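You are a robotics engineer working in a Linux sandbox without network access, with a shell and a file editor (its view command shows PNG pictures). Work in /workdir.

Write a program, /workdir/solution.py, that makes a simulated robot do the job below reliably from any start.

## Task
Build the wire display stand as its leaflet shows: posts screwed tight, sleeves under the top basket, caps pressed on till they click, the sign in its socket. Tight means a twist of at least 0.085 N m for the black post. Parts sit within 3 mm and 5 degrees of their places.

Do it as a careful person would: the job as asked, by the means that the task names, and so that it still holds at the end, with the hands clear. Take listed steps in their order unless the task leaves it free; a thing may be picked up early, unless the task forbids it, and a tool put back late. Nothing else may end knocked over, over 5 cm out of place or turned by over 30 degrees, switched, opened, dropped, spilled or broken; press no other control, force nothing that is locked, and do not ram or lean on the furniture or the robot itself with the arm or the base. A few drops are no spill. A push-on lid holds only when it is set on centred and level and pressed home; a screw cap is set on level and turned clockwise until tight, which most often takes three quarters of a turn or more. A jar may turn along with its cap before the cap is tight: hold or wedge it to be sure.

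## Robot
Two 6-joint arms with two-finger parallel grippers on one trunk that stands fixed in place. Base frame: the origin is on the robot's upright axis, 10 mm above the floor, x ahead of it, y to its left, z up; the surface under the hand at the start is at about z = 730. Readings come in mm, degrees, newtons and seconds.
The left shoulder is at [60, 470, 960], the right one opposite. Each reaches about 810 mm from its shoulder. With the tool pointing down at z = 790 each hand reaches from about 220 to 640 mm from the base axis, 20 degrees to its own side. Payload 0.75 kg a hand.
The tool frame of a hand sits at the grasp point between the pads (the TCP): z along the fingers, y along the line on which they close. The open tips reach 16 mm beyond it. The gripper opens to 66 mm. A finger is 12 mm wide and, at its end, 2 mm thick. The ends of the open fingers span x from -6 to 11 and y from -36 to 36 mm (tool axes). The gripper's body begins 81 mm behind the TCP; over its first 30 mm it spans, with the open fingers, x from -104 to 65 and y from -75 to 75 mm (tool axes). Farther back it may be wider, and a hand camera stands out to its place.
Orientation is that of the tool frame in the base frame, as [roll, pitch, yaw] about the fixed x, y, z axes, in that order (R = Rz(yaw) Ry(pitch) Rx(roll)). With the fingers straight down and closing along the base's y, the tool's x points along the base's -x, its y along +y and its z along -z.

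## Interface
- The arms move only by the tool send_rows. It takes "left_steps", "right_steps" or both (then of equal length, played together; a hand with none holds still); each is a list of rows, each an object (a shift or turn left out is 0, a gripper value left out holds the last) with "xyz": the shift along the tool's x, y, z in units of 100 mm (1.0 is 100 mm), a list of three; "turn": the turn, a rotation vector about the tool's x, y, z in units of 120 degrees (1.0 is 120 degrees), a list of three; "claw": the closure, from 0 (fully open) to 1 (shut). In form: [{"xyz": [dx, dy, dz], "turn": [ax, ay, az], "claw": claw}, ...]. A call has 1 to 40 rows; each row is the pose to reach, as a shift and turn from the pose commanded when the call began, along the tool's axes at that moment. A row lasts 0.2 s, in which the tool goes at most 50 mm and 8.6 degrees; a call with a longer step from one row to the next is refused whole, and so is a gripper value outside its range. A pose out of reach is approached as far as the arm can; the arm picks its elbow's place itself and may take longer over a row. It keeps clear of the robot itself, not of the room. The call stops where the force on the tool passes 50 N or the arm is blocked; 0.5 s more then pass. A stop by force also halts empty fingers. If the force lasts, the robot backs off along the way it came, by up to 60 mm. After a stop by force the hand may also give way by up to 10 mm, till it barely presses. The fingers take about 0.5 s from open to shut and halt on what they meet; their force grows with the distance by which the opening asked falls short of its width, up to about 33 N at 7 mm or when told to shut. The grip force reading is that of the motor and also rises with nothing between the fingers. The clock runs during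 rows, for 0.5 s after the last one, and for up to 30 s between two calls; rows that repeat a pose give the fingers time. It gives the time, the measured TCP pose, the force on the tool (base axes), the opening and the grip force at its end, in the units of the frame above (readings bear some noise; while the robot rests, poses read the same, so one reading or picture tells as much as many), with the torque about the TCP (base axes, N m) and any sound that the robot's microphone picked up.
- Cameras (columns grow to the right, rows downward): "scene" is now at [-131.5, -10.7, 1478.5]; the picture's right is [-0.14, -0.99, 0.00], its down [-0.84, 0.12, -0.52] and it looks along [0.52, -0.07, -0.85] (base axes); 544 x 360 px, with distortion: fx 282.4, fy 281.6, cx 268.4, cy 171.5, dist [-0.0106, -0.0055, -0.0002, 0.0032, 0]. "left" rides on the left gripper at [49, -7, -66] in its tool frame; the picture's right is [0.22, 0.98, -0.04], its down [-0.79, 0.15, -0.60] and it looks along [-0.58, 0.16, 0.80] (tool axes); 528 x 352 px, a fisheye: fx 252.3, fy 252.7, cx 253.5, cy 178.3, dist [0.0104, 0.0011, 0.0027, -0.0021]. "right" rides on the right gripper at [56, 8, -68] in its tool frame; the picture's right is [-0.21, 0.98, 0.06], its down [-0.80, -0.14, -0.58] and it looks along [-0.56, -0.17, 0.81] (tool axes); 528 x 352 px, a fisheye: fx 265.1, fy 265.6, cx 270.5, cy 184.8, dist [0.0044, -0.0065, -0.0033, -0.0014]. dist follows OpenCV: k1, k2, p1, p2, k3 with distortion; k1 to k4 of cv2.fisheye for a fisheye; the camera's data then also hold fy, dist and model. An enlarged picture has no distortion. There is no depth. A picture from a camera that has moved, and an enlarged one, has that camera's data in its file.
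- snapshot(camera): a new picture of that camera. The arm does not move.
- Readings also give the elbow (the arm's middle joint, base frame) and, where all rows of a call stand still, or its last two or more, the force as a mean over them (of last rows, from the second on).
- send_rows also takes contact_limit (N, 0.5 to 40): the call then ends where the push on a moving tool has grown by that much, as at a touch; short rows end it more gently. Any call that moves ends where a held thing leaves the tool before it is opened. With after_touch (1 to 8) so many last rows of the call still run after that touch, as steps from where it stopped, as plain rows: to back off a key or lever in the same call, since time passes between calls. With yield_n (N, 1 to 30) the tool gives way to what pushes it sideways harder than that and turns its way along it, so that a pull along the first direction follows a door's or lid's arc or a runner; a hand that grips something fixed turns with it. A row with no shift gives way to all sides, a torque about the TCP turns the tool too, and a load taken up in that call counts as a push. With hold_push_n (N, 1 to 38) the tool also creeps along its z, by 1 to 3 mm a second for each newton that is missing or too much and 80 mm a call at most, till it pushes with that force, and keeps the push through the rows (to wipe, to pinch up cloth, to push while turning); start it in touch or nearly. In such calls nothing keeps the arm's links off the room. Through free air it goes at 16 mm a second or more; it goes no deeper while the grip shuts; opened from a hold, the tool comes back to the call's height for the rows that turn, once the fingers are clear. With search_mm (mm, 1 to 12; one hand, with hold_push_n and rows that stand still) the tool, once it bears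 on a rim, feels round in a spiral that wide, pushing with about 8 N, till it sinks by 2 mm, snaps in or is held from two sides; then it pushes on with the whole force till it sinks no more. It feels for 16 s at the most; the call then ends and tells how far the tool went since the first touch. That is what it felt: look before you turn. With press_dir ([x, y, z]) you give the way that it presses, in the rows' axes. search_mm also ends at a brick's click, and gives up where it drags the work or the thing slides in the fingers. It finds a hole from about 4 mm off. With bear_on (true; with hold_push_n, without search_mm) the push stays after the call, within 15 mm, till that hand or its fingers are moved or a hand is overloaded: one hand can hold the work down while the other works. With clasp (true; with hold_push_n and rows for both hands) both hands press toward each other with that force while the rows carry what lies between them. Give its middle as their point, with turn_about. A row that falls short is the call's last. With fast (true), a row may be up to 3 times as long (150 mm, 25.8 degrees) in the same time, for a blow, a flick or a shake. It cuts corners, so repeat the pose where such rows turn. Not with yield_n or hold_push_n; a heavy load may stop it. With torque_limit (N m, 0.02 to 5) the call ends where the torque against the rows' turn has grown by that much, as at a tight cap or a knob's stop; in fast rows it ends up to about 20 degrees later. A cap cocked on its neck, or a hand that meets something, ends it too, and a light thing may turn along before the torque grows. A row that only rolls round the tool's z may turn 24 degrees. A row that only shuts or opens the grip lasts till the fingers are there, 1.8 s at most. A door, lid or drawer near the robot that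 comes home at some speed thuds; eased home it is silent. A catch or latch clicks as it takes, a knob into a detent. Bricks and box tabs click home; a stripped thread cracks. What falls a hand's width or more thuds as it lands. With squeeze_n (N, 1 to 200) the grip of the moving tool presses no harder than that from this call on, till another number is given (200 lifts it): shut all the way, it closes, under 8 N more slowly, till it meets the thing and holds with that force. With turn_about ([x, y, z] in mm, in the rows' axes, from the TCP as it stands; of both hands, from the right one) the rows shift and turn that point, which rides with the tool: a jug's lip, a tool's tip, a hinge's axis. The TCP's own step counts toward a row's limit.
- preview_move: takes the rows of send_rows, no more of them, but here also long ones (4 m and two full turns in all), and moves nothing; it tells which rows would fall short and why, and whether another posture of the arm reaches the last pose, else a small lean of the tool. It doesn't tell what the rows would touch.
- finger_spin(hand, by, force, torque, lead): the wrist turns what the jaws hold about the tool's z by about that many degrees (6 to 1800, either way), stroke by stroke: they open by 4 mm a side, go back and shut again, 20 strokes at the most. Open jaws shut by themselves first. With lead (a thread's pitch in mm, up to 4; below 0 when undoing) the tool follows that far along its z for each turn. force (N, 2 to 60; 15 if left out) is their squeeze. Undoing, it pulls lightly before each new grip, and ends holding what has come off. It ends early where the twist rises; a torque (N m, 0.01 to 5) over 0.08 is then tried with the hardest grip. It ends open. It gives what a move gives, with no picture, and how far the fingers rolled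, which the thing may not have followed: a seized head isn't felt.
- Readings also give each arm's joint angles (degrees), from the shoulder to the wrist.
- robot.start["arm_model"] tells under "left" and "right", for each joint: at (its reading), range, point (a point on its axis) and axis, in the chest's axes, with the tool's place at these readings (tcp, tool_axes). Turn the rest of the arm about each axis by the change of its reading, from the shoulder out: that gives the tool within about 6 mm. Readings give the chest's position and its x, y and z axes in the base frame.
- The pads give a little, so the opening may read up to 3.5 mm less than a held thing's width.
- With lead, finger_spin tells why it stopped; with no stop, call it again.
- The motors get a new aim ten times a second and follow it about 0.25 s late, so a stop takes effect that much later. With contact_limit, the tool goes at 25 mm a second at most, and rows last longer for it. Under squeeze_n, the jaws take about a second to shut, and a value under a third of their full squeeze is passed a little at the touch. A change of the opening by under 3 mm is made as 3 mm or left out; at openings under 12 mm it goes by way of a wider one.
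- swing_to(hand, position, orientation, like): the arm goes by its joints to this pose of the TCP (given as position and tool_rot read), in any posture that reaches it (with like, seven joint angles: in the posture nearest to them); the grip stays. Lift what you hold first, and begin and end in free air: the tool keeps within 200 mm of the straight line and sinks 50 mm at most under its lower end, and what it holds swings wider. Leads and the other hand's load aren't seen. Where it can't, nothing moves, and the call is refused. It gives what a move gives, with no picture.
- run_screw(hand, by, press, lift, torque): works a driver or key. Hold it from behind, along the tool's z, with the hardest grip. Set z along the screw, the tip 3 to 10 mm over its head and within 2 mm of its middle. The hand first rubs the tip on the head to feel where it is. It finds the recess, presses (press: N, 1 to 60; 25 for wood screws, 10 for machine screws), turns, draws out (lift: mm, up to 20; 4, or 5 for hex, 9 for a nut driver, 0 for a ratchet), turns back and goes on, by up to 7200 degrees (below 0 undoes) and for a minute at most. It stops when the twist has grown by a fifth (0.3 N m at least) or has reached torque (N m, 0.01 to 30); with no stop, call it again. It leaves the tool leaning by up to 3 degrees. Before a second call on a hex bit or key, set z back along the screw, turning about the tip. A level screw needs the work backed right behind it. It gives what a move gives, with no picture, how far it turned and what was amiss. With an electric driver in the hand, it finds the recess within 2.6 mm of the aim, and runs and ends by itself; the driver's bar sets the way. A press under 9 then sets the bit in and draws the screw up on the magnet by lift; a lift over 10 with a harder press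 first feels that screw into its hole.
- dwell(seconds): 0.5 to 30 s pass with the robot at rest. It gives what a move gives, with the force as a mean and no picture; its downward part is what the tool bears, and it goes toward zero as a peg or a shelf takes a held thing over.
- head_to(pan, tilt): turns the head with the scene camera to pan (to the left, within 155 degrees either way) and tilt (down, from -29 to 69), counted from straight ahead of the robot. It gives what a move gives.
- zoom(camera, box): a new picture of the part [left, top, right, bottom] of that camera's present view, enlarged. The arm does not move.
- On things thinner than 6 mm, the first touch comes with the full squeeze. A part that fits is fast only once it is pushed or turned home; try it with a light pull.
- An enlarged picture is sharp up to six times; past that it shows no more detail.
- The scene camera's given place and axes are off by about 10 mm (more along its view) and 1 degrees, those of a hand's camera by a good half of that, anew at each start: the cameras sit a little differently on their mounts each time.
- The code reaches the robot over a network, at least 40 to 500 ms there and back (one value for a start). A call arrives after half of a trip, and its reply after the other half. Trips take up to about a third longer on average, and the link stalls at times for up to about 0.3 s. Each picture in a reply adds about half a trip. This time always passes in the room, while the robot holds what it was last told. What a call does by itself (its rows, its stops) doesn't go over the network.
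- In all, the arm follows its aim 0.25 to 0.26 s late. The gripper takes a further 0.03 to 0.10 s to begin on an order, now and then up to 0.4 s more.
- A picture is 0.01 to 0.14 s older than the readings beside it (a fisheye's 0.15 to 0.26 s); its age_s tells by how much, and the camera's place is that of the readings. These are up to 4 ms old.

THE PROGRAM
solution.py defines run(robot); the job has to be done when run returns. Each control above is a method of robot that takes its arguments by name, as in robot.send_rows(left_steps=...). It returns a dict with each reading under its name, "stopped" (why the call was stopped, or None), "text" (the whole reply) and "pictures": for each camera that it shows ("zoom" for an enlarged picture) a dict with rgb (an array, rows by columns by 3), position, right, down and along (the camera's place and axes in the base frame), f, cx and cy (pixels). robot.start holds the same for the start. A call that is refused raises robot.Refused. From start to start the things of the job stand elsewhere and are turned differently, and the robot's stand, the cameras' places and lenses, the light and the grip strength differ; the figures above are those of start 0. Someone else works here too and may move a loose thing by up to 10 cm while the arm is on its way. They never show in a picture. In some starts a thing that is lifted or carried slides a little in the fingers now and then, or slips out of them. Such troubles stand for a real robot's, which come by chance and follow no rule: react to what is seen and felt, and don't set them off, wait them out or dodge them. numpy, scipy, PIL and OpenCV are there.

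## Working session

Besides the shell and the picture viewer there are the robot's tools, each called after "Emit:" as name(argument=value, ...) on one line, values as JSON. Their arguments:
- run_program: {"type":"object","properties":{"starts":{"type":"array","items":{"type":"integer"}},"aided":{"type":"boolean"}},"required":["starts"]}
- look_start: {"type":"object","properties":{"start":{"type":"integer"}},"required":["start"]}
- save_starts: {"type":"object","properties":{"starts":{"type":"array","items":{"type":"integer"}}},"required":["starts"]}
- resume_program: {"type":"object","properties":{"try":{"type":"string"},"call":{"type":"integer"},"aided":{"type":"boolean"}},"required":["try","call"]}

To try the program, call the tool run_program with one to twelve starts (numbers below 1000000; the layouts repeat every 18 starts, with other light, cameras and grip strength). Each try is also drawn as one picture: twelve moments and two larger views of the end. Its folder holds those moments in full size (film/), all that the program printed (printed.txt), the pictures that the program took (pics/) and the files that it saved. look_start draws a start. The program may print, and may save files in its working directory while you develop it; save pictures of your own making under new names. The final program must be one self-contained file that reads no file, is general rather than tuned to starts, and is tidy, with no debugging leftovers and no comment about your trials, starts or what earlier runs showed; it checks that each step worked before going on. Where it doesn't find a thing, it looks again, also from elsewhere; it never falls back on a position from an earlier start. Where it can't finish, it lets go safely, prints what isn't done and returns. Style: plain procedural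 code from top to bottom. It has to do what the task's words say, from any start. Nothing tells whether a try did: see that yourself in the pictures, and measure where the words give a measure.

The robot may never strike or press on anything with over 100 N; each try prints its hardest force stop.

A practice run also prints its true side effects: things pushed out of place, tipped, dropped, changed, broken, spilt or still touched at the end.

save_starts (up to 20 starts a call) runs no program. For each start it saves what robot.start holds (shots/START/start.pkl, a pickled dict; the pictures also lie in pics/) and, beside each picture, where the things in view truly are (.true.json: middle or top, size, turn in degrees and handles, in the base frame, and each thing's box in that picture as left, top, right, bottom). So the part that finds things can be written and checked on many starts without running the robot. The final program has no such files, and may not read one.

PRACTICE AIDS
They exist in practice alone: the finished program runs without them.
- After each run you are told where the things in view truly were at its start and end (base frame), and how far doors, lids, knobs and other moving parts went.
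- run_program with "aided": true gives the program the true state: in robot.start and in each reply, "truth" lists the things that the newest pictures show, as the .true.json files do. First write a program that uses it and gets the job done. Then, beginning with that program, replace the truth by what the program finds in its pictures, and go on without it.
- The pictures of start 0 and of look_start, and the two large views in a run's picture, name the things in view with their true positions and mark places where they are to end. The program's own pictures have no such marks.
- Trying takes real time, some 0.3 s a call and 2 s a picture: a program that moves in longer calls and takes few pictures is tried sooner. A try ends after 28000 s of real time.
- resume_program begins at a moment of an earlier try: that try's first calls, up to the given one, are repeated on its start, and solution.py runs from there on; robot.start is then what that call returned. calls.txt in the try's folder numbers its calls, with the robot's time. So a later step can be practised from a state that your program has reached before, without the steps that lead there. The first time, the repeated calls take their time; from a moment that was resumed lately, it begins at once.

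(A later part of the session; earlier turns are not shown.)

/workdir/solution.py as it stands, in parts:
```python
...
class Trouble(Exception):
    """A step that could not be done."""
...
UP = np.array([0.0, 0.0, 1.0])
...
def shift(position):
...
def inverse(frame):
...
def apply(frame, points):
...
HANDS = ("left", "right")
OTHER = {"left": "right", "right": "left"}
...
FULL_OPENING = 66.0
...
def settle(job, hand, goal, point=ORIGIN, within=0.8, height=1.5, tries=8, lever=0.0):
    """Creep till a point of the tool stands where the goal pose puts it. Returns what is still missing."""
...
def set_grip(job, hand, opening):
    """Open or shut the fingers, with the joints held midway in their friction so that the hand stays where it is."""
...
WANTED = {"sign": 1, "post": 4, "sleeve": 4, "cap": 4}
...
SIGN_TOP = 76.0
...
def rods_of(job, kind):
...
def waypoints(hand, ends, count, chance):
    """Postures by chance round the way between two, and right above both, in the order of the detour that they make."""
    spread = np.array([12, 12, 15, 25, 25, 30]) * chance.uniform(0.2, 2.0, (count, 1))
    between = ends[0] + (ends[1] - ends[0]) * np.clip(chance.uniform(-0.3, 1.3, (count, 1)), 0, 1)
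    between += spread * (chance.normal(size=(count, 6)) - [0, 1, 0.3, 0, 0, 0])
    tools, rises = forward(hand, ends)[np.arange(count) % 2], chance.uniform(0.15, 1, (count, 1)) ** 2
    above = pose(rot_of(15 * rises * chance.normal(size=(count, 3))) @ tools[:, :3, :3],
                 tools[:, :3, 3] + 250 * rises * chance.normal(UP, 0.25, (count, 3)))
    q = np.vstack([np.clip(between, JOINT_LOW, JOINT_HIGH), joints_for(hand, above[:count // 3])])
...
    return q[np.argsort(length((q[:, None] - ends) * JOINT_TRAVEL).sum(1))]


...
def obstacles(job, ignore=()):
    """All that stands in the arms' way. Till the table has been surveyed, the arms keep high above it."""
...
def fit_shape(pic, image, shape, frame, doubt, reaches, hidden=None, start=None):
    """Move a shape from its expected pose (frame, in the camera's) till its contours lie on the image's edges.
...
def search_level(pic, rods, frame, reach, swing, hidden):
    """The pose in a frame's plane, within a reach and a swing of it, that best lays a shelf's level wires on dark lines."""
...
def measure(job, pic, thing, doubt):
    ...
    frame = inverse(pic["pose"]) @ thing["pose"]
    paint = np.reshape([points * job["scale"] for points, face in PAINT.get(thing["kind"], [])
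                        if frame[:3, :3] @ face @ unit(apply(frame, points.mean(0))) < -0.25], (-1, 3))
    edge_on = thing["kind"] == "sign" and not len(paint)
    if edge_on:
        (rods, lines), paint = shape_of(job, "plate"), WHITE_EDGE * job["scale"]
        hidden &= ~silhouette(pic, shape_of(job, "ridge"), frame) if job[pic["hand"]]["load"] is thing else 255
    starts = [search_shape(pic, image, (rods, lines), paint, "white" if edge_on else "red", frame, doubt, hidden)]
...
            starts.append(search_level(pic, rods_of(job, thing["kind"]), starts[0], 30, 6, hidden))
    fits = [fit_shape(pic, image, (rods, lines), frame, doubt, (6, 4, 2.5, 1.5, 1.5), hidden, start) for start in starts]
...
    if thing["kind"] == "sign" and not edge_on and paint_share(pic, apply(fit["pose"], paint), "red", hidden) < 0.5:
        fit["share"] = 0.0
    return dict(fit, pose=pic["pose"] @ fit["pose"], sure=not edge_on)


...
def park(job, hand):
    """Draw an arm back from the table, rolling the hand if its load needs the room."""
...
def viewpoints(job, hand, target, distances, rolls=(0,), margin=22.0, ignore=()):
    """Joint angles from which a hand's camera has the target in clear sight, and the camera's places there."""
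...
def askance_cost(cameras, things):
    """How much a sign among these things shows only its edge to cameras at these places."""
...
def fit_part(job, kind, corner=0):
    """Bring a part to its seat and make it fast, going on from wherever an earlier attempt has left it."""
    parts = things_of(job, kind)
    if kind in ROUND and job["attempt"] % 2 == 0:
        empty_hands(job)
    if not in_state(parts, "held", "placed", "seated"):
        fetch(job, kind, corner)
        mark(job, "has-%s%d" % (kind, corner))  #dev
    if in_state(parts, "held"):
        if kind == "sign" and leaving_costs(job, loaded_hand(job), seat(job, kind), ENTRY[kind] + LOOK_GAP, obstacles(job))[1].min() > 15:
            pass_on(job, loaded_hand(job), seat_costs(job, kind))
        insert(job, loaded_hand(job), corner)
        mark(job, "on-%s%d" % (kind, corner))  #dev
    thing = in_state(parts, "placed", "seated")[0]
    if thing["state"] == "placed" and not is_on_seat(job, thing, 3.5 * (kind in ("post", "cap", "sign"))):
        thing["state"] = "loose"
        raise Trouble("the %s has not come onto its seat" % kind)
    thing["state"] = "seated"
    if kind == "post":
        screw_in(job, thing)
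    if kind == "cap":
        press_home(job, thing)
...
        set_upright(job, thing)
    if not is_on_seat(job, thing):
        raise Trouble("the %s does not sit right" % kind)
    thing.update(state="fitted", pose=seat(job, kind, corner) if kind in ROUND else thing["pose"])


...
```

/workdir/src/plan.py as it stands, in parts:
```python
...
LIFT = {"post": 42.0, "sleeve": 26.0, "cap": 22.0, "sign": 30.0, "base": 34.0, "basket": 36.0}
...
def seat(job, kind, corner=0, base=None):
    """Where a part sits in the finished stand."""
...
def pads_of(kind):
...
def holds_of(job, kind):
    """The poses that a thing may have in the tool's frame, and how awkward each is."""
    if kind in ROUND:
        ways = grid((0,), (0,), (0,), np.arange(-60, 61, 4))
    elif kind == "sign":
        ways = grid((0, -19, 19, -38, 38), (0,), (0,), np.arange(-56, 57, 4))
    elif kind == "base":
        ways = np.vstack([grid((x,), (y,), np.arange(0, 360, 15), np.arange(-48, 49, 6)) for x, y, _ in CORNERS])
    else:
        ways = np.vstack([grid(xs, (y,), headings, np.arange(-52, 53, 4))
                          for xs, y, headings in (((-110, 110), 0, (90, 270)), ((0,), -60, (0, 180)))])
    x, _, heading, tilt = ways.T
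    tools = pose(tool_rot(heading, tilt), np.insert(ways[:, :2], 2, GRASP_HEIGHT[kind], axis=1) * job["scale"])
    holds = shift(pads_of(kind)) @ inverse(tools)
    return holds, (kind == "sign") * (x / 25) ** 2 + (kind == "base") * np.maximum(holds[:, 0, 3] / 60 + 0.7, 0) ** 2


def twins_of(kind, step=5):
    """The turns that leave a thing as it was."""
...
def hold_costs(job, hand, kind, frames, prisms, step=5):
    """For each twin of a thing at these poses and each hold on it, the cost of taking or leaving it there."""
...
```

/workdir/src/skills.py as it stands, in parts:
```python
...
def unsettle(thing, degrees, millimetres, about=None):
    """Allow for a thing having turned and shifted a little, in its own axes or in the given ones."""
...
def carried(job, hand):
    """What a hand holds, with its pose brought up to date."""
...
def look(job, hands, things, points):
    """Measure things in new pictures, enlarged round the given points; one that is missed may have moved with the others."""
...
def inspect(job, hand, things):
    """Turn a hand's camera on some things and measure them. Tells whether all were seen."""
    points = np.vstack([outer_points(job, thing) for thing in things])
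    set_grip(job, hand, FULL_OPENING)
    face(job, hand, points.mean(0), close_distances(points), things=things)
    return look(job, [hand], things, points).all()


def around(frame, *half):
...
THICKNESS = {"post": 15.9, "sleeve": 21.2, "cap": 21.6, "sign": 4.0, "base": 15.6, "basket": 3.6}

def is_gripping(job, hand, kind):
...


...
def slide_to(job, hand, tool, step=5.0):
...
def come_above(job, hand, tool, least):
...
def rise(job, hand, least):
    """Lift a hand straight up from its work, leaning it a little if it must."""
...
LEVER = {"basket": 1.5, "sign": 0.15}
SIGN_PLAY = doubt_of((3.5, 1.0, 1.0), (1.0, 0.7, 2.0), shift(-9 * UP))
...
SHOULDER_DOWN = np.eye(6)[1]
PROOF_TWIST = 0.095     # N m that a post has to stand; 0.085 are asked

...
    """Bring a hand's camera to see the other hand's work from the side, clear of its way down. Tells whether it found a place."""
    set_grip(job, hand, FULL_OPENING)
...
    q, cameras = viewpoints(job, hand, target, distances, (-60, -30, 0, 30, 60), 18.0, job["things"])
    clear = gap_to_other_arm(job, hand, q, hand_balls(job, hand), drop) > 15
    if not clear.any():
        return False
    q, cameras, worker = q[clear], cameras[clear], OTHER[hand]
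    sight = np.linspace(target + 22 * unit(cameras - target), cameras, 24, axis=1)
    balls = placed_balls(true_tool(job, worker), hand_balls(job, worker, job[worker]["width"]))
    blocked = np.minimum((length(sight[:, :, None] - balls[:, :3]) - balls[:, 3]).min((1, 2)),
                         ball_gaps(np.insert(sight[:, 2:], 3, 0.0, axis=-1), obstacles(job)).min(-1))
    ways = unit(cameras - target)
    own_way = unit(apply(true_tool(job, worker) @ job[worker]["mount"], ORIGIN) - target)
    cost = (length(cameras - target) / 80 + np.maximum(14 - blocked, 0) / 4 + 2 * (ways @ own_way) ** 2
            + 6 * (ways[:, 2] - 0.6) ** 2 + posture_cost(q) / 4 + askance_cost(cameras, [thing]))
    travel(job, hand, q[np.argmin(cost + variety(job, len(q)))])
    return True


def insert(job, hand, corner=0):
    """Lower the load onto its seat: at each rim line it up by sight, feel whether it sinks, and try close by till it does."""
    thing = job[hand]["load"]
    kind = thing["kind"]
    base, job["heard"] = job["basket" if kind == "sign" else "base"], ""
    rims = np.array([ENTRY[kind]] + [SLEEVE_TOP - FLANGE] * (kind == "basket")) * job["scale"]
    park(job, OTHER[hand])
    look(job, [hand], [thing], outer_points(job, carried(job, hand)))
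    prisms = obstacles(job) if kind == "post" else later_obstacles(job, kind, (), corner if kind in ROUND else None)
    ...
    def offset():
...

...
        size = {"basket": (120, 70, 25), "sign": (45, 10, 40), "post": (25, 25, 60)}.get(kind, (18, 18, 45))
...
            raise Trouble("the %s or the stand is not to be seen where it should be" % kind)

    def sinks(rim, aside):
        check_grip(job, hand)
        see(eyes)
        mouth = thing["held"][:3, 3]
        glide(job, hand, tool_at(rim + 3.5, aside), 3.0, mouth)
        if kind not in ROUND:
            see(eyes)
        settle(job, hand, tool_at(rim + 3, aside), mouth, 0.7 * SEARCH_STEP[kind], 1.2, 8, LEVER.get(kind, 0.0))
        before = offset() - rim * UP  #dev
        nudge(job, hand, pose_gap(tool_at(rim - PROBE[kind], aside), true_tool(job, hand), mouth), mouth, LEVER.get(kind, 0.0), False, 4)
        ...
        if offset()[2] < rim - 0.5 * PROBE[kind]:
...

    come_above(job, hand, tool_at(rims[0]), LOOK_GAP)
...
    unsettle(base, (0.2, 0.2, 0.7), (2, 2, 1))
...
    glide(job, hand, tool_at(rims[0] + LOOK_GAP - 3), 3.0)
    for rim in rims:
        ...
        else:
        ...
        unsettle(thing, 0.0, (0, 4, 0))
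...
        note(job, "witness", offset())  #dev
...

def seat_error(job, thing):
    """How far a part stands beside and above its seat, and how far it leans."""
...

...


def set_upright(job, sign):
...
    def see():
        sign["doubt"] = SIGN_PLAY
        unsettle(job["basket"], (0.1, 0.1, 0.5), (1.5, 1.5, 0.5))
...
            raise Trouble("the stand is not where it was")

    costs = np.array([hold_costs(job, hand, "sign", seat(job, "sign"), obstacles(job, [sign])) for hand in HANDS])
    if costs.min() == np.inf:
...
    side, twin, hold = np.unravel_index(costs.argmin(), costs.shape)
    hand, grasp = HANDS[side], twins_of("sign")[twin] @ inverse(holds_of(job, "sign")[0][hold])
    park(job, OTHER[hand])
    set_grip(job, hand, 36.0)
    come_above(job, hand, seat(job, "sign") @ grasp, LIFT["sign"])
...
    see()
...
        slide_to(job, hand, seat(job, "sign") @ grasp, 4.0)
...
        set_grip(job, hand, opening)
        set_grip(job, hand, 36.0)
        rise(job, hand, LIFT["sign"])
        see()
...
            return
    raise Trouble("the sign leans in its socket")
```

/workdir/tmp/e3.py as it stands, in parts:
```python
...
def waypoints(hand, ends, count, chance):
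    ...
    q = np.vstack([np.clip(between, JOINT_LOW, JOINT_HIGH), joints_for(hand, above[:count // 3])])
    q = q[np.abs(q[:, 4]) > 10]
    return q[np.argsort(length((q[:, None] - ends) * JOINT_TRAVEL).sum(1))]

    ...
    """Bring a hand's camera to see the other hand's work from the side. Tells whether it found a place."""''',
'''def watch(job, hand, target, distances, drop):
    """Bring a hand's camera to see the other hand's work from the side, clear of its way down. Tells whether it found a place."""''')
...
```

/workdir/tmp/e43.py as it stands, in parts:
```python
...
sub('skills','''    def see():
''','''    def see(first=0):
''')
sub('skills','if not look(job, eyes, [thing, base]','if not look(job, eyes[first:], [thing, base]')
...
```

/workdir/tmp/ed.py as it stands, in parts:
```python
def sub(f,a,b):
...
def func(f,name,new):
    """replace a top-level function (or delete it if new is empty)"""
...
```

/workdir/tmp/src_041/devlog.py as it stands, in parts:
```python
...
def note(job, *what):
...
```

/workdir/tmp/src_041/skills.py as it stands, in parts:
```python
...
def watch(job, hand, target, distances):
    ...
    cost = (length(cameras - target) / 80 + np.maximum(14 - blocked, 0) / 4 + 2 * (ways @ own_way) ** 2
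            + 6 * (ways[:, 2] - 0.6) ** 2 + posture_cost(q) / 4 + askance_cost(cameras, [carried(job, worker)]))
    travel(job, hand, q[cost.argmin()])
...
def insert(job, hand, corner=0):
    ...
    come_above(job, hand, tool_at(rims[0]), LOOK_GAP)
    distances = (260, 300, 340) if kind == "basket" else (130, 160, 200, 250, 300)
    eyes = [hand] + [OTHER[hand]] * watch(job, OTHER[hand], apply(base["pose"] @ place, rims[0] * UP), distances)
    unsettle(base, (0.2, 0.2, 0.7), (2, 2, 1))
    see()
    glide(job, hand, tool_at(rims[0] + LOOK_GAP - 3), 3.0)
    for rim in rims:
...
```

```bash
cd /workdir/tmp && cat > e2.py <<'E'
from ed import *
sub('space','''    q = q[np.abs(q[:, 4]) > 10]
''','''    q = q[(np.abs(q[:, 4]) > 10) & (q[:, 2] < 142)]
''')
sub('vis','''    if thing["kind"] not in WANTED and doubt[3, 3] > 12:
        starts.append(search_level(pic, rods_of(job, thing["kind"]), starts[0], 30, 6, hidden))
    fits = [fit_shape(pic, image, (rods, lines), frame, doubt, (6, 4, 2.5, 1.5, 1.5), hidden, start) for start in starts]
    fit = fits[-1] if fits[-1]["share"] > fits[0]["share"] + 0.05 else fits[0]
''','''    if thing["kind"] not in WANTED:
        starts.append(frame)
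        if doubt[3, 3] > 12 and (thing is job["base"] or thing["state"] != "fitted"):
            starts.append(search_level(pic, rods_of(job, thing["kind"]), starts[0], 30, 6, hidden))
    fits = [fit_shape(pic, image, (rods, lines), frame, doubt, (6, 4, 2.5, 1.5, 1.5), hidden, start) for start in starts]
    fit = fits[np.argmax([fit["share"] - handicap for fit, handicap in zip(fits, (0.0, 0.02, 0.05))])]
''')
func('skills','is_gripping','''def is_gripping(job, hand, kind):
    return job[hand]["width"] > max(THICKNESS[kind] * job["scale"] - 4, 2.4 if kind == "basket" else 1.0)
''')
sub('skills','def watch(job, hand, target, distances, drop):','def watch(job, hand, thing, target, drop):')
sub('skills','''    set_grip(job, hand, FULL_OPENING)
    q, cameras = viewpoints(job, hand, target, distances, (-60, -30''','''    set_grip(job, hand, FULL_OPENING)
    distances = (260, 300, 340) if thing["kind"] == "basket" else (130, 160, 200, 250, 300)
    q, cameras = viewpoints(job, hand, target, distances, (-60, -30''')
sub('skills','askance_cost(cameras, [carried(job, worker)]))','askance_cost(cameras, [thing]))')
sub('skills','''    distances = (260, 300, 340) if kind == "basket" else (130, 160, 200, 250, 300)
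    eyes = [hand] + [OTHER[hand]] * watch(job, OTHER[hand], apply(base["pose"] @ place, rims[0] * UP), distances, offset()[2])
    unsettle(base, (0.2, 0.2, 0.7), (2, 2, 1))
    see()
''','''    eyes = [hand] + [OTHER[hand]] * watch(job, OTHER[hand], carried(job, hand), apply(base["pose"] @ place, rims[0] * UP), offset()[2])
    unsettle(base, (0.2, 0.2, 0.7), (2, 2, 1))
    see(eyes, False)
''')
sub('skills','''    def see(first=0):
''','''    def see(hands, load_too=True):
''')
sub('skills','''        if not look(job, eyes[first:], [thing, base], around(base["pose"] @ place @ shift(rims[0] * UP), *size)).all():
''','''        seen = look(job, hands, [thing, base], around(base["pose"] @ place @ shift(rims[0] * UP), *size))
        if not seen[1] or (load_too and not seen[0]):
''')
s=open('/workdir/src/skills.py').read()
a,b=s.index('def insert('),s.index('def seat_error(')
s=s[:a]+s[a:b].replace('see()','see(eyes)').replace('see(1)','see(eyes[1:])')+s[b:]
open('/workdir/src/skills.py','w').write(s)
func('skills','set_upright','''def overhang(job, sign):
    """How far the sign's top edge stands off its place, across the socket."""
    return abs(apply(inverse(seat(job, "sign")) @ sign["pose"], UP * SIGN_TOP * job["scale"])[1])


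def set_upright(job, sign):
    """Tip a sign that leans in its socket's play back between the fingers."""
    def see():
        sign["doubt"] = SIGN_PLAY
        unsettle(job["basket"], (0.1, 0.1, 0.5), (1.5, 1.5, 0.5))
        if not look(job, eyes, [sign, job["basket"]], around(sign["pose"] @ shift(30 * UP), 60, 10, 45))[1]:
            raise Trouble("the stand is not where it was")

    costs = np.array([hold_costs(job, hand, "sign", seat(job, "sign"), obstacles(job, [sign])) for hand in HANDS])
    if costs.min() == np.inf:
        raise Trouble("no hand can reach the sign")
    side, twin, hold = np.unravel_index(costs.argmin(), costs.shape)
    hand, grasp = HANDS[side], twins_of("sign")[twin] @ inverse(holds_of(job, "sign")[0][hold])
    park(job, OTHER[hand])
    set_grip(job, hand, 36.0)
    come_above(job, hand, seat(job, "sign") @ grasp, LIFT["sign"])
    eyes = [hand] + [OTHER[hand]] * watch(job, OTHER[hand], sign, apply(sign["pose"], 30 * UP), LIFT["sign"] + 30)
    see()
    for opening in (5.0, 0.0, 5.0, 0.0):
        slide_to(job, hand, seat(job, "sign") @ grasp, 4.0)
        settle(job, hand, seat(job, "sign") @ grasp, pads_of("sign"), 0.5, 3.0, lever=LEVER["sign"])
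        set_grip(job, hand, opening)
        set_grip(job, hand, 36.0)
        rise(job, hand, LIFT["sign"])
        see()
        note(job, "overhang", overhang(job, sign))  #dev
        if overhang(job, sign) < MOST_OVERHANG:
            return
    raise Trouble("the sign leans in its socket")
''')
sub('skills','SHOULDER_DOWN =','MOST_OVERHANG = 2.8\nSHOULDER_DOWN =')
sub('steps','''    if kind == "sign":
        set_upright(job, thing)''','''    if kind == "sign" and overhang(job, thing) > MOST_OVERHANG:
        set_upright(job, thing)''')
E
python e2.py && cd .. && python mk.py sign0 && cd tmp && python names.py ../solution.py | grep -v 'unused local'; cat ../mk.py ../build.sh ../exp/main.py ../src/devlog.py; sed -n '/^def plan_passing/,$p' ../src/plan.py | sed -n '12,75p'
```

```text
undefined experiment in run
unused top: ['_', 'fit_part', 'leaflet']
dups ['run', 'take_picture']
"""mk.py LAST [run:mark ...]  -> builds solution.py (dev) and prints the resume arguments"""
import sys,pickle,base64,subprocess,re
last=sys.argv[1]; R={}
for a in sys.argv[2:]:
    run,m=a.split(':'); n,blob=pickle.load(open(f'runs/{run}/extra.pkl','rb'))['marks'][m]
    log=pickle.load(open(f'runs/{run}/log.pkl','rb')); r=[x[3] for x in log if x[0]<=n and 'left_position' in x[3]][-1]
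    total=max(int(l.split()[0].rstrip('.:')) for l in open(f'runs/{run}/calls.txt') if re.match(r'\s*\d+',l))
    import zlib; j=pickle.loads(zlib.decompress(blob)); j.pop('inland',0); blob=zlib.compress(pickle.dumps(j))
    R[(r['t'],*r['left_position'],*r['right_position'])]=(m,base64.b64encode(blob).decode())
    print(run,'call',total-sum(x[0]>n and 'refused' not in x[3] for x in log))
open('tmp/cfg.py','w').write('\nLAST = %r\nRESUME = %r\n'%(last,R))
subprocess.run(['./build.sh','tmp/cfg.py','exp/main.py']+['exp/x.py']*(last=='x'))
#!/bin/bash
# usage: build.sh main-file   (dev build)
cd /workdir; : > tmp/lib.py
for f in kin motion shapes space world vis calib survey plan skills steps start; do [ -f src/$f.py ] && cat src/$f.py >> tmp/lib.py; done
cat tmp/lib.py "$@" src/devlog.py > solution.py; python -c "import ast;ast.parse(open('solution.py').read())"


NAMES = ["cal", "survey", "check", "place", "park", "uncover", "base", "layout"] + ["%s%d" % d for _, _, d in STEPS[8:]]
def trace(job):
    import sys
    note(job, "TROUBLE", " > ".join(f.name for f in traceback.extract_tb(sys.exc_info()[2])[1:]), traceback.format_exc().splitlines()[-1][:200])
    job["troubles"] = job.get("troubles", 0) + 1
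    if job["troubles"] > 7: raise RuntimeError("too many troubles")
def leaflet(job):
    target = np.array([770.0, job["base"]["pose"][1, 3], job["table"] + 150]); park(job, "right")
    q, cams = viewpoints(job, "left", target, (330, 380, 430), (-30, 0, 30))
    travel(job, "left", q[np.argmin(unit(cams - target)[:, 0] + length(cams - target) / 2000)])
    note(job, "leaflet", take_picture(job, "left", around(shift(target), 10, 230, 140))["n"])
def run(robot):
    first = 0
    if RESUME:
        key = min(RESUME, key=lambda k: abs(k[0] - robot.start["t"]) + np.abs(np.array(k[1:]) - (list(robot.start["left_position"]) + list(robot.start["right_position"]))).sum())
        name, blob = RESUME[key]
        job = thaw(robot, base64.b64decode(blob)); note_readings(job, robot.start); job["troubles"] = 0
        first = NAMES.index(name.split("-")[-1]) + ("-" not in name)
    else:
        job = new_job(robot)
        if carry_out(job, STEPS[:2]): return
        first = 2
    if LAST == 'x': return experiment(job)
    undone = carry_out(job, STEPS[first:NAMES.index(LAST) + 1])
    succeeds(job, draw_back)
    print("undone: " + undone[0][0] if undone else "DONE", job["unsure"])

# ---- development only ----
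import pickle, time, traceback, zlib, base64
np.set_printoptions(suppress=True, precision=2, linewidth=200, legacy='1.25')
class Logged:
    def __init__(s, robot):
        s.r = robot; s.start = robot.start; s.Refused = robot.Refused; s.n = 0
        s.log = [(0, 'start', {}, s.strip(robot.start))]; s.truth = robot.start.get('truth')
    def strip(s, r):
        o = {k: v for k, v in r.items() if k != 'pictures'}
        o['pictures'] = {c: {k: v for k, v in p.items() if k != 'rgb'} for c, p in r.get('pictures', {}).items()}
        return o
    def __getattr__(s, name):
        def f(**kw):
            s.n += 1
            try:
                r = getattr(s.r, name)(**kw)
            except s.Refused as e:
                s.log.append((s.n, name, kw, {'refused': str(e)})); NOTES.append('%d refused %s' % (s.n, str(e)[:150])); raise
            s.log.append((s.n, name, kw, s.strip(r)))
            if r.get('truth'): s.truth = r['truth']
            for k, v in r.items():
                if 'out of reach' in k or 'sound' in k or 'hear' in k: NOTES.append('%d %s: %s' % (s.n, k[:80], str(v)[:80]))
            return r
        return f
EXTRA = {'pics': {}, 'marks': {}}; NOTES = []
def note(job, *what):
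    NOTES.append('%d ' % job['robot'].n + ' '.join('%.2f' % w if isinstance(w, (float, np.floating)) else str(w) for w in what))
def slim(p): return {k: v for k, v in p.items() if k not in ('rgb', 'tints', 'hidden')}
_take = take_picture
def take_picture(job, *a, **k):
    p = _take(job, *a, **k); p['dbg'] = []; EXTRA['pics'][p['n']] = slim(p); return p
def frozen(job):
    j = {k: v for k, v in job.items() if k not in ('robot', 'views')}
    for h in HANDS: j[h] = dict(j[h], lens=dict(slim(j[h]['lens']), shape=j[h]['lens']['rgb'].shape))
    return zlib.compress(pickle.dumps(j))
def thaw(robot, blob):
    job = pickle.loads(zlib.decompress(blob)); job.update(robot=robot, views=[])
    for h in HANDS: job[h]['lens']['rgb'] = np.zeros(job[h]['lens']['shape'], np.uint8)
    return job
def mark(job, name):
    EXTRA['marks'][name] = (job['robot'].n, frozen(job)); note(job, 'MARK', name)
_inner_run = run
def run(robot):
    L = Logged(robot)
    t0 = time.time(); c0 = time.process_time()
    try:
        _inner_run(L)
    except Exception:
        NOTES.append(" > ".join(f.name + ":" + str(f.lineno) for f in traceback.extract_tb(__import__("sys").exc_info()[2])[2:]) + " " + traceback.format_exc().splitlines()[-1]); print(traceback.format_exc().splitlines()[-1])
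    finally:
        pickle.dump(L.log, open('log.pkl', 'wb'))
        pickle.dump(EXTRA, open('extra.pkl', 'wb'))
        open('notes.txt', 'w').write('\n'.join(NOTES) + '\n')
        print('real %.0f s, cpu %.0f s' % (time.time() - t0, time.process_time() - c0))
        for tool in twins_of(kind) @ inverse(holds_of(job, kind)[0][hold]):
            takers = np.vstack(placed_balls(shift(np.outer((-1, 0, 1), LIFT[kind] * UP)) @ tool, hand_balls(job, taker, OPENING[kind])))
            gap = (length(givers[..., :3] - takers[:, :3]) - givers[..., 3] - takers[:, 3]).min((1, 2))
            if gap.max() > 8:
                costs = giving + stance_costs(job, taker, kind, frames, inverse(tool), LIFT[kind], prisms, 15.0)[:, None]
                total = np.where(gap > 8, costs.min(0) / 2 + onward[hold] + PASSING_COST + 200 / gap ** 2, np.inf)
                best = [old if old[0] <= cost else (cost, frame @ inverse(given), frame @ tool)
                        for old, cost, frame, given in zip(best, total, frames[costs.argmin(0)], holds)]
    return best


def plan_fetch(job, thing, onward, prisms, may_pass=False):
    """The cheapest way to get a thing in hand, given the onward cost of each hand and hold."""
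    kind, plans = thing["kind"], []
    holds = holds_of(job, kind)[0]
    first = [hold_costs(job, hand, kind, thing["pose"], prisms) for hand in HANDS]
    for passing in range(1 + may_pass):
        for side, hand in enumerate(HANDS):
            costs = first[side] + onward[side]
            if passing and first[side].min() + 2 * PASSING_COST + onward[1 - side].min() < min(plan["cost"] for plan in plans):
                some = np.isfinite(first[side].min(0))
                costs[:, some] = first[side][:, some] + [way[0] for way in plan_passing(job, kind, hand, holds[some], onward, prisms)]
            twin, hold = np.unravel_index(np.argmin(costs + variety(job, costs.shape)), costs.shape)
            plans.append({"cost": costs.min(), "hand": hand, "hold": (side, hold),
                          "tool": thing["pose"] @ twins_of(kind)[twin] @ inverse(holds[hold])})
    return min(plans, key=lambda plan: plan["cost"])


def off_board(job, points):
    """How far points lie outside the outline of the board."""
    return (np.abs(apply(inverse(job["board"]["pose"]), points)[..., :2]) - job["board"]["boxes"][0][1]).max(-1)


def table_spots(job, kind, places, prisms):
    """Poses (from x, y, yaw) in which a thing stands firm on the table, or a small one on the board, and the room round each."""
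    frames = pose(rot_z(places[:, 2]), np.insert(places[:, :2], 2, job["table"], axis=1))
    if kind in ROUND:
        outside = off_board(job, frames[:, :3, 3])
        frames = (shift(np.outer(outside < 0, BOARD_TOP * UP)) @ frames)[(outside > 17) | (outside < -14)]
        prisms = [one for one in prisms if one[-1] > job["table"] + BOARD_TOP + 1]
    feet = apply(inverse(job["corner"]) @ frames, CORNERS * job["scale"] * (kind not in ROUND))
    room = ball_gaps(placed_balls(frames, thing_balls(job, kind)), [one for one in prisms if one[-1] > job["table"] + 1])
    return frames, np.minimum(room.min(-1), feet[..., :2].min((1, 2)) - 6)


def plan_relay(job, thing, onward, reserved=()):
    """The cheapest way to bring a small part to a spot on the table from where it can go on."""
    kind = thing["kind"]
    now, later = obstacles(job, [thing]), later_obstacles(job, kind, [thing])
    first = least_costs(job, kind, thing["pose"], now)
    spots, room = table_spots(job, kind, grid(np.arange(290, 700, 14), np.arange(-400, 460, 14), (0,)), now + later + list(reserved))
    spots, costs = spots[room > 8], 250 / room[room > 8] ** 2
    crowded = np.maximum(40 - ball_gaps(np.insert(spots[:, :3, 3] + 130 * UP, 3, 60, axis=1), now + later), 0) / 30
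    far = np.array([np.maximum(length(spots[:, :2, 3] - SHOULDER[hand][:2]) - 580, 0) ** 2 / 9000 for hand in HANDS])
    rough = costs + crowded + sum((far + np.minimum(leg.min(1), 50)[:, None]).min(0) for leg in (first, onward))
    order = np.argsort(rough - 0.5 * np.random.default_rng(0).gumbel(size=len(rough)))
    best = {"cost": np.inf}
    for some in np.array_split(order[:120], 4):
        if len(some) and best["cost"] > RELAY_COST + first.min():
            leaving = least_costs(job, kind, spots[some], later, 20) + onward[:, None]
            total = least_costs(job, kind, spots[some], now, 20) + (costs[some] + leaving.min((0, 2)))[:, None]
            plan = plan_fetch(job, thing, total.min(1), now)
            best = min(best, dict(plan, spot=spots[some[total.argmin(1)[plan["hold"]]]]), key=lambda plan: plan["cost"])
    return best
```

```bash
cd /workdir; grep -l ' leaflet ' runs/*/notes.txt | wc -l; cp -r src src_045b
```

```text
6
```

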